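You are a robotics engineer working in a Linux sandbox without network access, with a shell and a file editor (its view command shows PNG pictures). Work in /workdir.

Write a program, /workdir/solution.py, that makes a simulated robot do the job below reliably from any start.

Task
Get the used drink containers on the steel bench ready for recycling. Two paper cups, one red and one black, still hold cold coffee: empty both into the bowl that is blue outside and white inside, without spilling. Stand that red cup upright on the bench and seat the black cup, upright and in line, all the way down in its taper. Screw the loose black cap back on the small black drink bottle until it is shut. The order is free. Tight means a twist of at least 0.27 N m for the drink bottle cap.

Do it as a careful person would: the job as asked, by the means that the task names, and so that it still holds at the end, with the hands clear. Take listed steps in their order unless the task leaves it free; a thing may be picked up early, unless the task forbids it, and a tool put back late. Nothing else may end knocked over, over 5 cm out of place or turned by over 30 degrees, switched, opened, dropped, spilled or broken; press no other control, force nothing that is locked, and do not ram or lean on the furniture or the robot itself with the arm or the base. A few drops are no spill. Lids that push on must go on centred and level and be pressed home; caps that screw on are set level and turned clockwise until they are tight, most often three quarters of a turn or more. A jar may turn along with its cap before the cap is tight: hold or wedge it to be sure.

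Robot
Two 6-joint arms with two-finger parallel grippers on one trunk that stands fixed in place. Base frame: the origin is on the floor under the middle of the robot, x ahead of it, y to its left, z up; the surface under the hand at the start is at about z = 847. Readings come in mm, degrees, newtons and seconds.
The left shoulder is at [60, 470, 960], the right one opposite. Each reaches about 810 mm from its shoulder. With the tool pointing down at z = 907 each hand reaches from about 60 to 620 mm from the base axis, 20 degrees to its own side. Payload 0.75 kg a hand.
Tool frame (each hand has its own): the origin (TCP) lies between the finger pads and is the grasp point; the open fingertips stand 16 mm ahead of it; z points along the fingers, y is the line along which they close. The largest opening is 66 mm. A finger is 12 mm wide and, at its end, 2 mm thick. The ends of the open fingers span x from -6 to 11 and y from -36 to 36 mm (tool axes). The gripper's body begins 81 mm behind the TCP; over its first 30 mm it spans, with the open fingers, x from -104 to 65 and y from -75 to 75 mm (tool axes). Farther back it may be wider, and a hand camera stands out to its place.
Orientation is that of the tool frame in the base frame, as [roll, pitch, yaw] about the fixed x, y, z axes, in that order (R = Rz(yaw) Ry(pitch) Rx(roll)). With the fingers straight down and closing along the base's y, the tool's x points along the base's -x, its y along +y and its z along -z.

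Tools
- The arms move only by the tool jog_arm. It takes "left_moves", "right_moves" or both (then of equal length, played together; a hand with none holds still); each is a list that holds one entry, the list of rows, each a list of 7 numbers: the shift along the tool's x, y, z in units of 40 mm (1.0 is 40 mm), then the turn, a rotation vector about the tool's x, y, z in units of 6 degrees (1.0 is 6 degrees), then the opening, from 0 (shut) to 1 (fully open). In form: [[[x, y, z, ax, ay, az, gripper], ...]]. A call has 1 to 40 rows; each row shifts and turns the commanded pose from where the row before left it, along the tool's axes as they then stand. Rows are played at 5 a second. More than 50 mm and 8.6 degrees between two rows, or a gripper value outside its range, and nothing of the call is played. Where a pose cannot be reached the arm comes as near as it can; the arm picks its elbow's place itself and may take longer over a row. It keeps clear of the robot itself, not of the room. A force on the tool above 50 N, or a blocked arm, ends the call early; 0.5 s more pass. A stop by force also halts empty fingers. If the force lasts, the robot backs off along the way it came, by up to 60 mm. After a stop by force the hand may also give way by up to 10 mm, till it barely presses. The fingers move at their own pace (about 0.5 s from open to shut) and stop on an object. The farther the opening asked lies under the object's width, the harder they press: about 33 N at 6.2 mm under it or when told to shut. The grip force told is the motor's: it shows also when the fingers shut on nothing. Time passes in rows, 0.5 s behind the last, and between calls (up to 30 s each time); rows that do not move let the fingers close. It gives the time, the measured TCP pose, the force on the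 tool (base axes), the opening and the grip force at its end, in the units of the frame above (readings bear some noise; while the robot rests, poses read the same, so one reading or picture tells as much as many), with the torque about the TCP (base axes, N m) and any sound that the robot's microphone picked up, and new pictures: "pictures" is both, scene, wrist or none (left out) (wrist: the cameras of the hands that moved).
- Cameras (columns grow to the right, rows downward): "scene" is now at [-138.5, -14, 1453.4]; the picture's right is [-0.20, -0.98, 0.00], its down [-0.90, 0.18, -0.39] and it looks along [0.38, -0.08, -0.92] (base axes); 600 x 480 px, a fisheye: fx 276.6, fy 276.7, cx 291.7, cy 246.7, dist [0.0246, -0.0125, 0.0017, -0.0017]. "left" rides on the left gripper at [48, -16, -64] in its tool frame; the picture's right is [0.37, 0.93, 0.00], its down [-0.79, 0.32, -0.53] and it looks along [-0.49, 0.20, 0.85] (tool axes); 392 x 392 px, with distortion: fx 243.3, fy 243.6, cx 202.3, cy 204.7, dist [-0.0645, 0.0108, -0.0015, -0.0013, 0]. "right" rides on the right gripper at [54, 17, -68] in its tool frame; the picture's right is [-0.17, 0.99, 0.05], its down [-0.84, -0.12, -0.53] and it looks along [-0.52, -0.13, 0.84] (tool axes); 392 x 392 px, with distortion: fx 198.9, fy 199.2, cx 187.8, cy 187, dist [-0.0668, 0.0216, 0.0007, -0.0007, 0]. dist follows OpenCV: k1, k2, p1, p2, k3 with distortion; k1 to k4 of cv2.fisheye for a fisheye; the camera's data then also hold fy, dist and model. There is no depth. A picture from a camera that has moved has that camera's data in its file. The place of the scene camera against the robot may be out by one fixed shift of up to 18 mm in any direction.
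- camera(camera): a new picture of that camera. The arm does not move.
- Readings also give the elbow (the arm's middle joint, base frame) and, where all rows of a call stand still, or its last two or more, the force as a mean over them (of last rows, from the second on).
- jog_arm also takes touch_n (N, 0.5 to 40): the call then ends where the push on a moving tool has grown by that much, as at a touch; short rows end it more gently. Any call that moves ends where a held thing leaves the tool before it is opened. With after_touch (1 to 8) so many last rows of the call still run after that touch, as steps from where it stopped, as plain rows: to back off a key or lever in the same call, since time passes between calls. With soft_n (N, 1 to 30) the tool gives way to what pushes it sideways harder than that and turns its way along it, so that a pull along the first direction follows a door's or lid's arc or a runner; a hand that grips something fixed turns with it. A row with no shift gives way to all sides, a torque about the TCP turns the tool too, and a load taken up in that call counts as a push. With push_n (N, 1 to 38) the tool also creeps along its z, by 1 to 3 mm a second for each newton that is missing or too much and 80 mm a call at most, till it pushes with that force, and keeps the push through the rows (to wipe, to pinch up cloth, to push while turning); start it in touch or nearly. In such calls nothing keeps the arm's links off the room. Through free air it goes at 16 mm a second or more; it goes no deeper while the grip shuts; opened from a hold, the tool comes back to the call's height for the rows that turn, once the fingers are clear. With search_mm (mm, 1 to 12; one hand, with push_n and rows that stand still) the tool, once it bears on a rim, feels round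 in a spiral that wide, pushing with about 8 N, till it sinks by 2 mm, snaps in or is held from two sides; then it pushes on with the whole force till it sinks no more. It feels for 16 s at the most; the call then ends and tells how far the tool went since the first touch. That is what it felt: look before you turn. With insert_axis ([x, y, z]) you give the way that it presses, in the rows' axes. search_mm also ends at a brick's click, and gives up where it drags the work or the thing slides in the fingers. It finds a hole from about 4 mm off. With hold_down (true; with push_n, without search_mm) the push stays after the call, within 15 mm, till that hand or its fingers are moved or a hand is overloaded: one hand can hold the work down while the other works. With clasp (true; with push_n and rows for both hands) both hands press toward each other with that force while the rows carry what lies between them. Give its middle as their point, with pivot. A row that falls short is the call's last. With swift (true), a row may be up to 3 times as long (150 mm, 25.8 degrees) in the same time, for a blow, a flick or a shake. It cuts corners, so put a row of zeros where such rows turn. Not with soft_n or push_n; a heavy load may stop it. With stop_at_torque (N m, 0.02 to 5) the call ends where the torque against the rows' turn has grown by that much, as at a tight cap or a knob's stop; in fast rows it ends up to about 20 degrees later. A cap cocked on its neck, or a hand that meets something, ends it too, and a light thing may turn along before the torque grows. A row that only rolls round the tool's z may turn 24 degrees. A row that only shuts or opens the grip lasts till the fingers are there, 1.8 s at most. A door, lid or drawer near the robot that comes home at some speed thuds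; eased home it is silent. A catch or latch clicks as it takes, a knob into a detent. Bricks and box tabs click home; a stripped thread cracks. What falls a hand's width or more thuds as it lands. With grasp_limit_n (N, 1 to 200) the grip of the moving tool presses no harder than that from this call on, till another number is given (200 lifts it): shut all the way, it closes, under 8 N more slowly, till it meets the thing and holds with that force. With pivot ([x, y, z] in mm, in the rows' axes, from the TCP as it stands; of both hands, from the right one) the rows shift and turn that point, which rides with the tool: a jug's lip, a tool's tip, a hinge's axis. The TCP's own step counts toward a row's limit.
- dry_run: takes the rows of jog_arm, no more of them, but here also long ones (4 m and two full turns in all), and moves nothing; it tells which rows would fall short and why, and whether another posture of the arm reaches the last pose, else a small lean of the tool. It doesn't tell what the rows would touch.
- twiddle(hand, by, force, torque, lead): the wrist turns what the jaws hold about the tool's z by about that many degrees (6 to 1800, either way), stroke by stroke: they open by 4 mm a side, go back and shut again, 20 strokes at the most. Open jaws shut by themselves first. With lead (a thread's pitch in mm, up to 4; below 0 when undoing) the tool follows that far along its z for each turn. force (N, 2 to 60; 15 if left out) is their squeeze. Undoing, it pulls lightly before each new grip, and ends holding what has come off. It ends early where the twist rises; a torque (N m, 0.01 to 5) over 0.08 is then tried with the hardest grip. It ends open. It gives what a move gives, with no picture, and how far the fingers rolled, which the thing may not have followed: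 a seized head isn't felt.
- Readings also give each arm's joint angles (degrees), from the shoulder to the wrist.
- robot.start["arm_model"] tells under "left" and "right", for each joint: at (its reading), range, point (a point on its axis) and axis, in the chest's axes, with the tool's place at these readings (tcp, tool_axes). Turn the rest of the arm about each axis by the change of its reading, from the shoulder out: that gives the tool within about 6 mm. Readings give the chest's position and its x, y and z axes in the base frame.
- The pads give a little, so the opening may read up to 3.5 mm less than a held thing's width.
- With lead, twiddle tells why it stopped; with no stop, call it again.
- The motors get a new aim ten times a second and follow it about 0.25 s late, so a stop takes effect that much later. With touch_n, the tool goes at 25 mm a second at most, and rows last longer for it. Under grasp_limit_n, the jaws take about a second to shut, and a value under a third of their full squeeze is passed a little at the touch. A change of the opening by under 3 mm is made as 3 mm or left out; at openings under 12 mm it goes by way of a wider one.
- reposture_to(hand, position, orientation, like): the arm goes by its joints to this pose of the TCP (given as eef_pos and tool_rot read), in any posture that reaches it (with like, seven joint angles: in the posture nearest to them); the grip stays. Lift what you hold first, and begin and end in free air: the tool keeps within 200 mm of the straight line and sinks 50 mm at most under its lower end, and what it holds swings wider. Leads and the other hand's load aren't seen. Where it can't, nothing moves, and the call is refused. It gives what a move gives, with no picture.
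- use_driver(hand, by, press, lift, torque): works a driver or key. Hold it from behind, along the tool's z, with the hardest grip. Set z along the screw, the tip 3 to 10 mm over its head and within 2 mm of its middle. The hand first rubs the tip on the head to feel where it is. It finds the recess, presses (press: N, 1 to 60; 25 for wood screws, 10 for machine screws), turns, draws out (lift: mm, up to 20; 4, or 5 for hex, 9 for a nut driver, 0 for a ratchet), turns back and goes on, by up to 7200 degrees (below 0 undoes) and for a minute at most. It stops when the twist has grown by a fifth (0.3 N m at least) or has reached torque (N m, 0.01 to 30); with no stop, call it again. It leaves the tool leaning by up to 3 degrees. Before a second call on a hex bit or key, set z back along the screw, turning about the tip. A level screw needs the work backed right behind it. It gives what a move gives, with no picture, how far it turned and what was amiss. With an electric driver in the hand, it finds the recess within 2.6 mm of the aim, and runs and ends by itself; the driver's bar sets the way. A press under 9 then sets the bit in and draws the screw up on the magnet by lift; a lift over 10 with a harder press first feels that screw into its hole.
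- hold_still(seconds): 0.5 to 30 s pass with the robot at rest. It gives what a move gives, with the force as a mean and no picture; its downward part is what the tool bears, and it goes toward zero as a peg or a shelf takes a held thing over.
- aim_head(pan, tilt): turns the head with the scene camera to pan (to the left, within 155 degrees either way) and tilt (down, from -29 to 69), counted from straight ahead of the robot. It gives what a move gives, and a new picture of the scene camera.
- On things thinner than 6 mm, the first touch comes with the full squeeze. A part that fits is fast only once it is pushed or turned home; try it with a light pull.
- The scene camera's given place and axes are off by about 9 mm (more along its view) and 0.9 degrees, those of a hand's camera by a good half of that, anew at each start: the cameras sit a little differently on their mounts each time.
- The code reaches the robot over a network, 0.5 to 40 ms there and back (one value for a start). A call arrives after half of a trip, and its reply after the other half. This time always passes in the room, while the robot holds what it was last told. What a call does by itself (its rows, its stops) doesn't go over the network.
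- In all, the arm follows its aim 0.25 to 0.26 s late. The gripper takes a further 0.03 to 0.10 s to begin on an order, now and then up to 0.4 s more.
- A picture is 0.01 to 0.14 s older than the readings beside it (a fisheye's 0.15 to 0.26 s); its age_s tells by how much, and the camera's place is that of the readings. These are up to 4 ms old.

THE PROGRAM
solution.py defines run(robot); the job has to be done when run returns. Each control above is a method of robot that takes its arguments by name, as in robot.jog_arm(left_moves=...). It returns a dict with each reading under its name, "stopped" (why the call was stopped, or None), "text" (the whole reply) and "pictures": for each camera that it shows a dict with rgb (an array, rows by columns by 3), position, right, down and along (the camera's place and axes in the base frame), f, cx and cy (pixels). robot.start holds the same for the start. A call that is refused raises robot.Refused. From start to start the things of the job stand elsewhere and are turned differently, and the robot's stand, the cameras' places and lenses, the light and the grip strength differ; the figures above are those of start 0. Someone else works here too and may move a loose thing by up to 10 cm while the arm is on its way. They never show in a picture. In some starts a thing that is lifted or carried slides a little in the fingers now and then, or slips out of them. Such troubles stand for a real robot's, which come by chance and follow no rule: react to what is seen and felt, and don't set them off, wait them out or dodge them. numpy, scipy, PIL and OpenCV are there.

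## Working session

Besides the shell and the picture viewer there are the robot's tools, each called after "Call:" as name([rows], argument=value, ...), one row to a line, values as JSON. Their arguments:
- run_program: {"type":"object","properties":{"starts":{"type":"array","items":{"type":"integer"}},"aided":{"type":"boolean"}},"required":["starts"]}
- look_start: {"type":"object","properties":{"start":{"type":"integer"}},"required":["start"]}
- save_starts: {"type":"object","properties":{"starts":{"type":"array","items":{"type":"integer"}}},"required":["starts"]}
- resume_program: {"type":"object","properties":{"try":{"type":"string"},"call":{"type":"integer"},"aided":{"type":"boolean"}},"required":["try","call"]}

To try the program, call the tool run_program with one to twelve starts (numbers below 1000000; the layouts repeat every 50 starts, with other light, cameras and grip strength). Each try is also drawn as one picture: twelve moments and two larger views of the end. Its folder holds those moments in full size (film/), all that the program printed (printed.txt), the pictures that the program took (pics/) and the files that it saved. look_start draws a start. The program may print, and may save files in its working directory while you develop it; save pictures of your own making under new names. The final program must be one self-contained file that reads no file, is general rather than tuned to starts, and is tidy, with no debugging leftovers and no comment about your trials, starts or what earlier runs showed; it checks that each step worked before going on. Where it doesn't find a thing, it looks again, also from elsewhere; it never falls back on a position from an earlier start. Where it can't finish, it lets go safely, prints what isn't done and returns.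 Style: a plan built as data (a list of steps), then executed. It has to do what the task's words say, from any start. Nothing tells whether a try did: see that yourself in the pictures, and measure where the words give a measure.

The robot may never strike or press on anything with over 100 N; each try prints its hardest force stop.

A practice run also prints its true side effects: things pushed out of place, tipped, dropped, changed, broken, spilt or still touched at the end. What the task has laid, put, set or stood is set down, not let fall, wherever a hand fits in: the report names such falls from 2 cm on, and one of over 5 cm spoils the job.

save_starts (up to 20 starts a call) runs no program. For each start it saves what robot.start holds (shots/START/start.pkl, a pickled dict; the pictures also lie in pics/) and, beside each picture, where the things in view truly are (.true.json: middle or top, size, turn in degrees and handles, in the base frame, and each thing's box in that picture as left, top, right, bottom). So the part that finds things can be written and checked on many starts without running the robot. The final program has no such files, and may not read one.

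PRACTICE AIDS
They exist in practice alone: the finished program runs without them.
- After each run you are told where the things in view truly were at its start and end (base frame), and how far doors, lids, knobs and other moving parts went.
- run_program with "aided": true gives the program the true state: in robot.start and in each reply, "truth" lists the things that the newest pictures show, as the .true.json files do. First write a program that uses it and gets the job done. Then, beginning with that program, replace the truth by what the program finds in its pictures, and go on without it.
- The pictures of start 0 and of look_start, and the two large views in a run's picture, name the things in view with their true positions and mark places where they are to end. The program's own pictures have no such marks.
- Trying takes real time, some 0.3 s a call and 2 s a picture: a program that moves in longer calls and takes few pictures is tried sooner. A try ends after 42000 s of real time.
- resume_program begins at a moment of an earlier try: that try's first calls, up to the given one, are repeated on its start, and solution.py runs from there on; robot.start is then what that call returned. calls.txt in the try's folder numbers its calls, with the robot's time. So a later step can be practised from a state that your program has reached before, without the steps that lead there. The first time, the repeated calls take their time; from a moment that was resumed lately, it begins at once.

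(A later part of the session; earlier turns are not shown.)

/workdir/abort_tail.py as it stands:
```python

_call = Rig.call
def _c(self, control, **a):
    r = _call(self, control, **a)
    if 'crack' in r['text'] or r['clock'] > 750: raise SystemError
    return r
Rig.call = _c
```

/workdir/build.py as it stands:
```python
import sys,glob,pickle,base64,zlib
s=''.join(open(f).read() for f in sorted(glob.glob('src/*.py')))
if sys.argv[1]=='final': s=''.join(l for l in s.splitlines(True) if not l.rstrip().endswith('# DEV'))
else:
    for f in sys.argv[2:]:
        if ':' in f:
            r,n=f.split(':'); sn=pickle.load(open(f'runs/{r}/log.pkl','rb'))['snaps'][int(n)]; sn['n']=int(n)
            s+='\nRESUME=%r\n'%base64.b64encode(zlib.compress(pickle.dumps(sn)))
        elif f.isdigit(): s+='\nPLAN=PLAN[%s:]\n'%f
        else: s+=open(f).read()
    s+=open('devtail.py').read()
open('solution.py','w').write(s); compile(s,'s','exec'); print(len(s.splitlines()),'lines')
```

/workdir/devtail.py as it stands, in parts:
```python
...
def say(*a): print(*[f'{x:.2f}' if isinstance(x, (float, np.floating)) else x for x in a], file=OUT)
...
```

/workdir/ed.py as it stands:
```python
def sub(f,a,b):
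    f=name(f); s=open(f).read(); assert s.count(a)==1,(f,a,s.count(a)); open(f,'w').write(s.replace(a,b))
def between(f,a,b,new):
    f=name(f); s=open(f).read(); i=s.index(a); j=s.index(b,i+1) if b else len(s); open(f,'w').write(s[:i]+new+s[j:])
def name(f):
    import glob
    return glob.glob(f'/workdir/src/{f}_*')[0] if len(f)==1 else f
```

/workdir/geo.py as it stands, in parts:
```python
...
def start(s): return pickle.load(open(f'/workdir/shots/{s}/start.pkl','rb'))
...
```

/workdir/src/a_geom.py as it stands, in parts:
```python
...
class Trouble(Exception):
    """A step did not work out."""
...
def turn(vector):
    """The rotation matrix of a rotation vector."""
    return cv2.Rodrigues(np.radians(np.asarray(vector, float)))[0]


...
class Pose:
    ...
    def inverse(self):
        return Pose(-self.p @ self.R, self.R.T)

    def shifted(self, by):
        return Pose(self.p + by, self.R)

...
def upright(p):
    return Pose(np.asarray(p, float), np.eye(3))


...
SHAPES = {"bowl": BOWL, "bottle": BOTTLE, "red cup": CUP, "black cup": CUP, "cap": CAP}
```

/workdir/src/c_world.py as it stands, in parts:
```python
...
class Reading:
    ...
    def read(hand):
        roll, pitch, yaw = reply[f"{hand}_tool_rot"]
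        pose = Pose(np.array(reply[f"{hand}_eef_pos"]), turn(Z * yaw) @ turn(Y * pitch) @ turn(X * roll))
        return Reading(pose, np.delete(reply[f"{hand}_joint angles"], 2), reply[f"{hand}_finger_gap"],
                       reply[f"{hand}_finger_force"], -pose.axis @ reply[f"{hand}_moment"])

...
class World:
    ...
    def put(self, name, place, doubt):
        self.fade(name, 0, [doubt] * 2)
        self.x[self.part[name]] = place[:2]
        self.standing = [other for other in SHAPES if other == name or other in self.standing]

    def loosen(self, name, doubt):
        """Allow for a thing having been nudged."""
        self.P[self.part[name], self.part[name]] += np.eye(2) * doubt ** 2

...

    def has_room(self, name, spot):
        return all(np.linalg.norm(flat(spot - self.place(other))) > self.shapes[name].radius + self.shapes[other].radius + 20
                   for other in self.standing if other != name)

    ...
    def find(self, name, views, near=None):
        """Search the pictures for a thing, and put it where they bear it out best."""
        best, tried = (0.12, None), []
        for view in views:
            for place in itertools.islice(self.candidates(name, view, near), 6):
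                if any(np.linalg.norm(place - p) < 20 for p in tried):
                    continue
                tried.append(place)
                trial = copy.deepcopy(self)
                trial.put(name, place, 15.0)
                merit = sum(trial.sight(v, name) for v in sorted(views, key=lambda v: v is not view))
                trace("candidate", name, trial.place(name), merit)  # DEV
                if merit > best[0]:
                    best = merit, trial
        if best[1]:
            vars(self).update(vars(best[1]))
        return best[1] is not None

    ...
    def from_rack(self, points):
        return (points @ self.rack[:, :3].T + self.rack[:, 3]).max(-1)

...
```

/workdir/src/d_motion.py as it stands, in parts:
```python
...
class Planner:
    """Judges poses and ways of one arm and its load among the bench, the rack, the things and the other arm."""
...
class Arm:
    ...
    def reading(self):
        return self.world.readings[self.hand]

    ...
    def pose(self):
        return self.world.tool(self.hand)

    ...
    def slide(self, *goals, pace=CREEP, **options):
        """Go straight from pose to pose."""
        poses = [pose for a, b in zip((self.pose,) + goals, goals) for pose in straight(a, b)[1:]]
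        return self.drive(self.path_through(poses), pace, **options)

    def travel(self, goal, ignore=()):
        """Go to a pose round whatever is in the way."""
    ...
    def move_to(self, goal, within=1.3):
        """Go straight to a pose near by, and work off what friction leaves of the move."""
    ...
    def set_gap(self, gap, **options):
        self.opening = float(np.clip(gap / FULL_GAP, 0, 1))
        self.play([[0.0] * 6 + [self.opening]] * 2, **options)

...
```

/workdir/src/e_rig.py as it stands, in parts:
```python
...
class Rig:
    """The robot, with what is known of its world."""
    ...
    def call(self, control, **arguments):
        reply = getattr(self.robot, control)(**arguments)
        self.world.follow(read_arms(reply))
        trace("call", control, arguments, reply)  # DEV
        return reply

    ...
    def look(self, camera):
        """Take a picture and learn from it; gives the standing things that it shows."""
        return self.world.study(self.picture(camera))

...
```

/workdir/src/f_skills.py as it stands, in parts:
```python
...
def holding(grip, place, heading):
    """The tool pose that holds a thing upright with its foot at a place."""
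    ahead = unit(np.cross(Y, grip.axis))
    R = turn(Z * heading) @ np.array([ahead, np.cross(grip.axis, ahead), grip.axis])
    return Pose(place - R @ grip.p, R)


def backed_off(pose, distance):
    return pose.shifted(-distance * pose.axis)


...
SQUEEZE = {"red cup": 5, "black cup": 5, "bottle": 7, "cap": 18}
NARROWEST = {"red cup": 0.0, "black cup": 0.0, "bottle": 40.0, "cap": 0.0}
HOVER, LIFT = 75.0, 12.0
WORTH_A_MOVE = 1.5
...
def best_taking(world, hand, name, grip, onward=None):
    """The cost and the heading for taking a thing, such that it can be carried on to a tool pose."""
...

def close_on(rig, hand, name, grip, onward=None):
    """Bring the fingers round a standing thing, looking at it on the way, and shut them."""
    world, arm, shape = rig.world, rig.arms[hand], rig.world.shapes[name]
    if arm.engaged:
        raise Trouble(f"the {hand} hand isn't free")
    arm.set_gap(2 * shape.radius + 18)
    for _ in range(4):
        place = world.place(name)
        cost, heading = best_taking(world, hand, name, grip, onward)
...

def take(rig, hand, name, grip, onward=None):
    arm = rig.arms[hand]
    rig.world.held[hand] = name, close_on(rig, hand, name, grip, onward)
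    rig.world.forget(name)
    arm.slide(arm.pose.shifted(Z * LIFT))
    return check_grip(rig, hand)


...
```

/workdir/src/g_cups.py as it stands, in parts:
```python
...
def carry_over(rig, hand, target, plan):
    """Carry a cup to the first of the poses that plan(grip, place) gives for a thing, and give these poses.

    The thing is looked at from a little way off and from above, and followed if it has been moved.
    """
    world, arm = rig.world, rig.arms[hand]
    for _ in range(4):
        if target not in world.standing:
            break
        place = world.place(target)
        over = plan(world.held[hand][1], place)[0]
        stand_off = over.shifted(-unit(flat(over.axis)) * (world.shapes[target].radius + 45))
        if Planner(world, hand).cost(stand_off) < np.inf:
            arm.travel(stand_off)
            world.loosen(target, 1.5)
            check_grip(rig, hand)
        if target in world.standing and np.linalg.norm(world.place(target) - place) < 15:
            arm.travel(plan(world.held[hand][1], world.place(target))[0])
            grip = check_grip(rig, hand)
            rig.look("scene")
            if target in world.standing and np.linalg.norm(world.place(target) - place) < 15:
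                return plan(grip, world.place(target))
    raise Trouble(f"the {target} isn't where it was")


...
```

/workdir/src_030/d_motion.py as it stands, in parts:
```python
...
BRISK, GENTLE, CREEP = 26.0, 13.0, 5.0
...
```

```bash
cd /workdir && python3 - <<'E'
from ed import *
between('f','def close_on(','def take(','''def approach(rig, hand, name, grip, heading):
    """Bring the open fingers round a thing in stages, looking before each; gives up if it isn't where it was."""
    world, arm, place = rig.world, rig.arms[hand], rig.world.place(name)

    def stage(back):
        return backed_off(holding(grip, world.place(name), heading), back)

    def still_there():
        world.loosen(name, 1.5)
        return name in rig.look(hand) and world.stands_at(name, place)

    with contextlib.suppress(Trouble):
        if Planner(world, hand).cost(stage(STAND_OFF)) < np.inf:
            arm.travel(stage(STAND_OFF))
            rig.look(hand)
    if not world.stands_at(name, place):
        return False
    hover = stage(HOVER)
    arm.travel(hover)
    for back in (HOVER / 2, 0, 0):
        if not still_there():
            arm.slide(hover, pace=GENTLE)
            arm.engaged = None
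            return False
        arm.engaged = name
        arm.move_to(stage(back))
    return True


def close_on(rig, hand, name, grip, onward=None):
    """Grip a standing thing; gives its pose in the tool frame."""
    world, arm, shape = rig.world, rig.arms[hand], rig.world.shapes[name]
    if arm.engaged:
        raise Trouble(f"the {hand} hand isn't free")
    arm.set_gap(2 * shape.radius + 18)
    for _ in range(3):
        cost, heading = best_taking(world, hand, name, grip, onward)
        if cost == np.inf:
            raise Trouble(f"the {hand} hand can't get at the {name}")
        if approach(rig, hand, name, grip, heading):
            seen = arm.pose.inverse() @ upright(world.place(name))
            arm.set_gap(NARROWEST[name], grasp_limit_n=SQUEEZE[name])
            if abs(arm.reading.gap / shape.radius - 1.75) > 0.4:
                raise Trouble(f"the fingers missed the {name}")
            return seen.shifted(-Y * seen(shape.middle))
        rig.look("scene")
        if name not in world.standing:
            break
    raise Trouble(f"the {hand} hand doesn't see the {name} where it should be")


''')
sub('f',"HOVER, LIFT = 75.0, 12.0","STAND_OFF, HOVER, LIFT = 150.0, 75.0, 12.0")
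sub('c','''    def has_room(self''','''    def stands_at(self, name, place):
        return name in self.standing and np.linalg.norm(self.place(name) - place) < 15

    def has_room(self''')
f=name('g'); s=open(f).read().replace("target in world.standing and np.linalg.norm(world.place(target) - place) < 15","world.stands_at(target, place)"); open(f,'w').write(s)
E
cat > exp_tail.py <<'E'

# emulate "someone moves a thing" (belief shifted after locate) and slips (fingers opened after the lift)
_locate = Rig.locate; _take = take; EXP = dict(done=set())
def _loc(self, *names):
    v = _locate(self, *names); w = self.world
    G = EXP.setdefault('G', np.random.default_rng(int(self.robot.start['pictures']['scene']['rgb'].sum())))
    victims = EXP.setdefault('v', list(G.permutation(list(SHAPES))[:2]))
    for n in names:
        if n in victims and n not in EXP['done']:
            EXP['done'].add(n)
            for _ in range(200):
                p = w.place(n) + turn(Z * G.uniform(0, 360)) @ X * G.uniform(40, 100)
                if w.has_room(n, p) and w.from_rack(p + Z) > SHAPES[n].radius + 15 and min(np.linalg.norm(p - s) for s in self.bare_spots) < 40:
                    say('EXP moved', n, w.place(n) - p); w.put(n, p, 1.5); break
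            break
    return v
Rig.locate = _loc
def take(rig, hand, name, grip, onward=None):
    g = _take(rig, hand, name, grip, onward); a = rig.arms[hand]
    if name == 'cap' and 'slip' not in EXP['done'] and EXP['G'].random() < 0.4:
        EXP['done'].add('slip'); say('EXP slip', name)
        a.slide(a.pose.shifted(Z * 6))
        rig.call('jog_arm', **{hand + '_moves': [[[0] * 6 + [0.6]] * 2]}); a.set_gap(0)
    return g
E
timeout 500 python3 t_dry.py 9 2 8 60 5/1 27/0 22/1 63/4; sed -i 's/> 750/> 900/' abort_tail.py; python3 build.py dev exp_tail.py abort_tail.py
```

```text
9 31s 1354r pour l2.2/43 put0.4 bot>r(400,175) 6.9 cap>r(425,75) 2.8 bot>r(675,-175) 3.0 
2 17s 1032r pour l1.8/50 put0.2 bot>r(400,-150) 4.2 
8 19s 1151r pour l2.2/43 put0.4 pour l2.1/43 bot>r(450,-150) 6.3 cap>r(525,-200) 3.2 
60 27s 1239r pour r1.7/58 put0.7 pour r1.7/50 bot>r(300,-125) 3.3 bot>r(575,-175) 2.1 
5/1 54s 1226r pour r1.5/50 put0.4 bla>l(375,50) 2.3 pour r1.4/58 bot>r(400,-150) 5.6 cap>r(475,-250) 2.2 [bottle [82.0 -2.0]]
27/0 42s 1096r pour l1.0/58 put0.3 pour l0.9/58 bot>r(300,-125) 3.2 [bowl [-3.0 93.0]]
22/1 42s 1264r pour l1.1/58 put0.4 bot>r(250,-100) 2.7 bot>r(550,-225) 2.1 [bottle [ -6.0 -57.0]]
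63/4 36s 1255r pour r1.3/58 put0.4 pour r1.2/58 bot>r(275,-75) 3.0 bot>r(600,-225) 2.2 [cap [15.0 95.0]]
1936 lines
```

```bash
cd /workdir && ls && wc -l src/* solution.py && cat exp_tail.py abort_tail.py
```

```text
abort_tail.py
ba.py
build.py
dev.py
devtail.py
ed.py
exp_tail.py
explib.py
fing.py
fing0.py
fing1.py
geo.py
grips.py
inhand.py
mont.py
moved.py
pics
relyaw.py
runs
shots
show.sh
shp.py
shp2.py
shp3.py
shp4.py
shp5.py
slides.py
solution.py
src
src_030
start0
summ.py
t_coffee.py
t_dry.py
t_rack.py
t_rack2.py
t_rack3.py
t_reach.py
t_scene.py
t_stack.py
t_upper.py
t_world.py
tilt.py
tmp
twists.py
views.py
   248 src/a_geom.py
   220 src/b_vision.py
   302 src/c_world.py
   258 src/d_motion.py
   124 src/e_rig.py
   243 src/f_skills.py
   196 src/g_cups.py
   174 src/h_bottle.py
    78 src/i_plan.py
  1936 solution.py
  3779 total

# emulate "someone moves a thing" (belief shifted after locate) and slips (fingers opened after the lift)
_locate = Rig.locate; _take = take; EXP = dict(done=set())
def _loc(self, *names):
    v = _locate(self, *names); w = self.world
    G = EXP.setdefault('G', np.random.default_rng(int(self.robot.start['pictures']['scene']['rgb'].sum())))
    victims = EXP.setdefault('v', list(G.permutation(list(SHAPES))[:2]))
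    for n in names:
        if n in victims and n not in EXP['done']:
            EXP['done'].add(n)
            for _ in range(200):
                p = w.place(n) + turn(Z * G.uniform(0, 360)) @ X * G.uniform(40, 100)
                if w.has_room(n, p) and w.from_rack(p + Z) > SHAPES[n].radius + 15 and min(np.linalg.norm(p - s) for s in self.bare_spots) < 40:
                    say('EXP moved', n, w.place(n) - p); w.put(n, p, 1.5); break
            break
    return v
Rig.locate = _loc
def take(rig, hand, name, grip, onward=None):
    g = _take(rig, hand, name, grip, onward); a = rig.arms[hand]
    if name == 'cap' and 'slip' not in EXP['done'] and EXP['G'].random() < 0.4:
        EXP['done'].add('slip'); say('EXP slip', name)
        a.slide(a.pose.shifted(Z * 6))
        rig.call('jog_arm', **{hand + '_moves': [[[0] * 6 + [0.6]] * 2]}); a.set_gap(0)
    return g

_call = Rig.call
def _c(self, control, **a):
    r = _call(self, control, **a)
    if 'crack' in r['text'] or r['clock'] > 900: raise SystemError
    return r
Rig.call = _c
```

```bash
cd /workdir && cat src/i_plan.py src/f_skills.py
```

```text
# ---------------------------------------------------------------- the plan

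def clear_hands(rig):
    """Let go of what the hands grip, set down what they carry, and park them."""
    for hand in sorted(HANDS, key=lambda hand: (hand in rig.world.held, rig.arms[hand].engaged == "bottle")):
        for _ in range(TRIES):
            try:
                if hand in rig.world.held:
                    put_away(rig, hand)
                elif rig.arms[hand].engaged:
                    let_go(rig, hand)
                rig.park(hand)
                break
            except (Trouble, rig.robot.Refused) as trouble:
                print(f"While clearing the hands: {trouble}")
                trace("Trouble", trouble)  # DEV


def inspect(rig):
    """With the hands clear, see that everything stands and that no coffee is left in the upper cup."""
    clear_hands(rig)
    world, overview = rig.world, rig.picture("scene")
    unseen = set(world.standing) - set(world.study(overview))
    for hand in HANDS:
        if unseen and not rig.arms[hand].engaged:
            unseen -= {name for view in rig.pictures_from_lookouts(hand) for name in world.study(view)}
    if unseen:
        raise Trouble(f"the {min(unseen)} isn't seen to stand as it should")
    if "red cup" in world.standing and world.shows_coffee(overview, "red cup"):
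        raise Trouble("coffee is left in the cups")


@dataclass
class Step:
    what: str
    action: object
    arguments: tuple = ()
    after: tuple = ("find the things",)


PLAN = [
    Step("find the things", Rig.survey, after=()),
    Step("empty the red cup", empty_cup, ("red cup",)),
    Step("stand the red cup on the bench", stand_red_cup, after=("empty the red cup",)),
    Step("see that the red cup is empty", check_red_cup, after=("stand the red cup on the bench",)),
    Step("empty the black cup", empty_cup, ("black cup",)),
    Step("put the black cup in the red one", nest_cups, after=("see that the red cup is empty", "empty the black cup")),
    Step("press the black cup home", press_cup_home, after=("put the black cup in the red one",)),
    Step("set the cap on the bottle", start_cap),
    Step("tighten the cap", tighten_cap, after=("set the cap on the bottle",)),
    Step("stand the bottle near its old place", return_bottle),
    Step("check the result", inspect),
]
TRIES = 4


def attempt(rig, step):
    for _ in range(TRIES):
        trace("step", step.what)  # DEV
        try:
            step.action(rig, *step.arguments)
            return True
        except (Trouble, rig.robot.Refused) as trouble:
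            print(f"Trying to {step.what}: {trouble}")
            trace("Trouble", trouble)  # DEV
            clear_hands(rig)
    return False


def run(robot):
    rig, to_do = Rig(robot), [step.what for step in PLAN]
    for step in PLAN:
        if not set(step.after) & set(to_do) and attempt(rig, step):
            to_do.remove(step.what)
    clear_hands(rig)
    print("Not done: " + "; ".join(to_do) if to_do else "All steps are done.")


# ---------------------------------------------------------------- taking and setting down

def grip_at(height, pitch, point):
    """A thing's pose in the frame of a pitched tool, with its axis at that height passing through a tool point."""
    R = tool_axes(0, pitch).T
    return Pose(np.array(point, float) - R @ Z * height, R)


def holding(grip, place, heading):
    """The tool pose that holds a thing upright with its foot at a place."""
    ahead = unit(np.cross(Y, grip.axis))
    R = turn(Z * heading) @ np.array([ahead, np.cross(grip.axis, ahead), grip.axis])
    return Pose(place - R @ grip.p, R)


def backed_off(pose, distance):
    return pose.shifted(-distance * pose.axis)


def headings(hand, place, spread=60):
    return heading_of(place - shoulder(hand)) + np.linspace(-spread, spread, 13)


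CUP_GRIPS = [grip_at(44, pitch, (0, 0, -3)) for pitch in (35, 45)]
STEADYING_GRIP = grip_at(88, 7, (3, 0, 2))
SCREWING_GRIP = grip_at(2.5, 90, (1, 0, FINGERTIP))
GRIPS = {"red cup": CUP_GRIPS, "black cup": CUP_GRIPS,
         "bottle": [STEADYING_GRIP] + [grip_at(100, pitch, (3, 0, 2)) for pitch in (20, 35)],
         "cap": [SCREWING_GRIP] + [grip_at(height, pitch, (2, 0, 14.5)) for height, pitch in ((6.5, 65), (8, 45))]}
SQUEEZE = {"red cup": 5, "black cup": 5, "bottle": 7, "cap": 18}
NARROWEST = {"red cup": 0.0, "black cup": 0.0, "bottle": 40.0, "cap": 0.0}
STAND_OFF, HOVER, LIFT = 150.0, 75.0, 12.0
WORTH_A_MOVE = 1.5


def ways_to(planner, grip, place):
    """The cost of each heading at which a hand might get to a thing at a place, and away again."""
    spread = 130 if grip.axis[2] < -0.95 else 60
    return [(planner.cost(*(backed_off(holding(grip, place, heading), d) for d in (0, HOVER))), heading)
            for heading in headings(planner.hand, place, spread)]


def reach_cost(world, hand, name, grip, place=None):
    return cheapest(ways_to(Planner(world, hand, [name]), grip, world.place(name) if place is None else place))[0]


def best_taking(world, hand, name, grip, onward=None):
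    """The cost and the heading for taking a thing, such that it can be carried on to a tool pose."""
    place, laden = world.place(name), Planner(world, hand, [name], (name, grip))

    def carried_on(cost, heading):
        stuck = onward and laden.route(holding(grip, place + Z * LIFT, heading), onward) is None
        return np.inf if stuck else cost, heading

    return cheapest_refined(ways_to(Planner(world, hand, [name]), grip, place), carried_on)


def best_reached(arm, options, pose_for):
    """The cost and the choice of the cheapest option to whose pose an arm has a free way."""
    planner = Planner(arm.world, arm.hand)
    return cheapest_refined(options, lambda cost, choice: (
        np.inf if planner.route(arm.pose, pose_for(choice)) is None else cost, choice))


def approach(rig, hand, name, grip, heading):
    """Bring the open fingers round a thing in stages, looking before each; gives up if it isn't where it was."""
    world, arm, place = rig.world, rig.arms[hand], rig.world.place(name)

    def stage(back):
        return backed_off(holding(grip, world.place(name), heading), back)

    def still_there():
        world.loosen(name, 1.5)
        return name in rig.look(hand) and world.stands_at(name, place)

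    with contextlib.suppress(Trouble):
        if Planner(world, hand).cost(stage(STAND_OFF)) < np.inf:
            arm.travel(stage(STAND_OFF))
            rig.look(hand)
    if not world.stands_at(name, place):
        return False
    hover = stage(HOVER)
    arm.travel(hover)
    for back in (HOVER / 2, 0, 0):
        if not still_there():
            arm.slide(hover, pace=GENTLE)
            arm.engaged = None
            return False
        arm.engaged = name
        arm.move_to(stage(back))
    return True


def close_on(rig, hand, name, grip, onward=None):
    """Grip a standing thing; gives its pose in the tool frame."""
    world, arm, shape = rig.world, rig.arms[hand], rig.world.shapes[name]
    if arm.engaged:
        raise Trouble(f"the {hand} hand isn't free")
    arm.set_gap(2 * shape.radius + 18)
    for _ in range(3):
        cost, heading = best_taking(world, hand, name, grip, onward)
        if cost == np.inf:
            raise Trouble(f"the {hand} hand can't get at the {name}")
        if approach(rig, hand, name, grip, heading):
            seen = arm.pose.inverse() @ upright(world.place(name))
            arm.set_gap(NARROWEST[name], grasp_limit_n=SQUEEZE[name])
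            if abs(arm.reading.gap / shape.radius - 1.75) > 0.4:
                raise Trouble(f"the fingers missed the {name}")
            return seen.shifted(-Y * seen(shape.middle))
        rig.look("scene")
        if name not in world.standing:
            break
    raise Trouble(f"the {hand} hand doesn't see the {name} where it should be")


def take(rig, hand, name, grip, onward=None):
    arm = rig.arms[hand]
    rig.world.held[hand] = name, close_on(rig, hand, name, grip, onward)
    rig.world.forget(name)
    arm.slide(arm.pose.shifted(Z * LIFT))
    return check_grip(rig, hand)


def check_grip(rig, hand, around=True):
    """Look at what a hand holds, and past it if asked; gives the thing's pose in the tool frame."""
    world, view = rig.world, rig.picture(hand)
    name, grip = world.held[hand]
    world.held[hand] = name, world.sight_in_hand(view, name, grip) or grip
    if around:
        world.study(view)
    return world.held[hand][1]


def lower_to_touch(arm, pose, most, lag=4.5):
    """Sink from a pose by so much at most; tells whether something held the arm back by lag before that."""
    for depth in np.arange(4, most + 1, 3):
        arm.slide(pose.shifted(-Z * depth))
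        trace("touch", depth, pose.p[2] - arm.pose.p[2])  # DEV
        if pose.p[2] - arm.pose.p[2] < depth - lag:
            arm.slide(arm.pose.shifted(-Z * 1.5))
            return True
    return False


def let_go(rig, hand, back=HOVER):
    arm = rig.arms[hand]
    name, arm.engaged = arm.engaged, None
    rig.world.held.pop(hand, None)
    arm.set_gap(2 * rig.world.shapes[name].radius + 18)
    while back > 25 and Planner(rig.world, hand).joints([backed_off(arm.pose, back)]) is None:
        back -= 10
    arm.slide(backed_off(arm.pose, back), pace=GENTLE)


def set_down(rig, hand, spot):
    world, arm = rig.world, rig.arms[hand]
    name, grip = world.held[hand]
    hovering = functools.partial(holding, grip, spot + Z * (LIFT + 6))
    cost, heading = best_reached(arm, ways_to(Planner(world, hand), grip, spot), hovering)
    if cost == np.inf:
        raise Trouble(f"the {name} can't be carried to its place")
    arm.travel(hovering(heading))
    grip = check_grip(rig, hand)
    above = holding(grip, flat(spot) + Z * (world.bench + 5), heading)
    if Planner(world, hand).cost(above) == np.inf:
        raise Trouble(f"there is no room to set down the {name}")
    arm.move_to(above)
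    lower_to_touch(arm, above, 10)
    world.put(name, (arm.pose @ grip).p, 4.0)
    let_go(rig, hand)
    if name not in rig.look(hand):
        raise Trouble(f"the {name} isn't standing where it was set down")


def put_away(rig, hand, cost_at=lambda spot: 0.0):
    """Set what a hand holds down near by, where that is easy and cost_at is small."""
    world, planner = rig.world, Planner(rig.world, hand)
    name, grip = world.held[hand]

    def judged(_, cost, ways, spot):
        carrying, _ = best_reached(rig.arms[hand], ways, functools.partial(holding, grip, spot + Z * (LIFT + 6)))
        return cost + carrying + min(cost_at(spot), 20), spot

    spots = [(np.linalg.norm(spot - world.place(name)) / 800, ways_to(planner, grip, spot), spot)
             for spot in rig.free_spots(name, world)]
    cost, spot = cheapest_refined([(cost + cheapest(ways)[0], cost, ways, spot) for cost, ways, spot in spots], judged)
    trace("put", name, cost, spot)  # DEV
    if cost == np.inf:
        raise Trouble(f"there is no place to set down the {name}")
    set_down(rig, hand, spot)


@dataclass
class Shift:
    """Where a thing is to stand, and how it gets there if it has to be moved."""
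    name: str
    spot: np.ndarray
    hand: str = None
    grip: Pose = None
    onward: Pose = None


def plan_shift(rig, world, name, cost_at, hindrance=lambda spot: 0.0):
    """The cost and the shift that have a thing stand where cost_at and hindrance are small.

    hindrance takes longer to work out, and is least with the thing gone: at the spot None.
    """
    place, least = world.place(name), hindrance(None)
    hindrance_at = functools.cache(lambda *spot: hindrance(np.array(spot)) - least)

    def judged(cost, shift):
        if shift.hand and hindrance_at(*shift.spot) < np.inf:
            cost += (best_taking(world, shift.hand, name, shift.grip, shift.onward)[0]
                     - reach_cost(world, shift.hand, name, shift.grip)) / 2
        return cost + hindrance_at(*shift.spot), shift

    staying = cheapest_refined([(cost_at(place) + least, Shift(name, place))], judged)
    if staying[0] <= least + WORTH_A_MOVE:
        return staying
    spots = [(cost_at(spot) + least + WORTH_A_MOVE + np.linalg.norm(spot - place) / 800, spot)
             for spot in rig.free_spots(name, world)]
    options = []
    for hand, grip in itertools.product(HANDS, GRIPS[name]):
        taking, planner = reach_cost(world, hand, name, grip), Planner(world, hand, [name])
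        for cost, spot in spots:
            if cost + taking / 2 < staying[0]:
                ways = ways_to(planner, grip, spot)
                for putting, heading in (cheapest(ways[:6]), cheapest(ways[6:])):
                    shift = Shift(name, spot, hand, grip, holding(grip, spot + Z * (LIFT + 6), heading))
                    options.append((cost + (taking + putting) / 2, shift))
    return cheapest([staying, cheapest_refined([option for option in options if option[0] < staying[0]], judged)])


def carry_out(rig, cost, shift):
    trace("shift", cost, *([shift.name, shift.hand, shift.spot] if shift else [0, 0]))  # DEV
    if cost == np.inf:
        raise Trouble("the things can't be brought within reach")
    if shift.hand:
        take(rig, shift.hand, shift.name, shift.grip, shift.onward)
        set_down(rig, shift.hand, shift.spot)
        rig.park(shift.hand)
```

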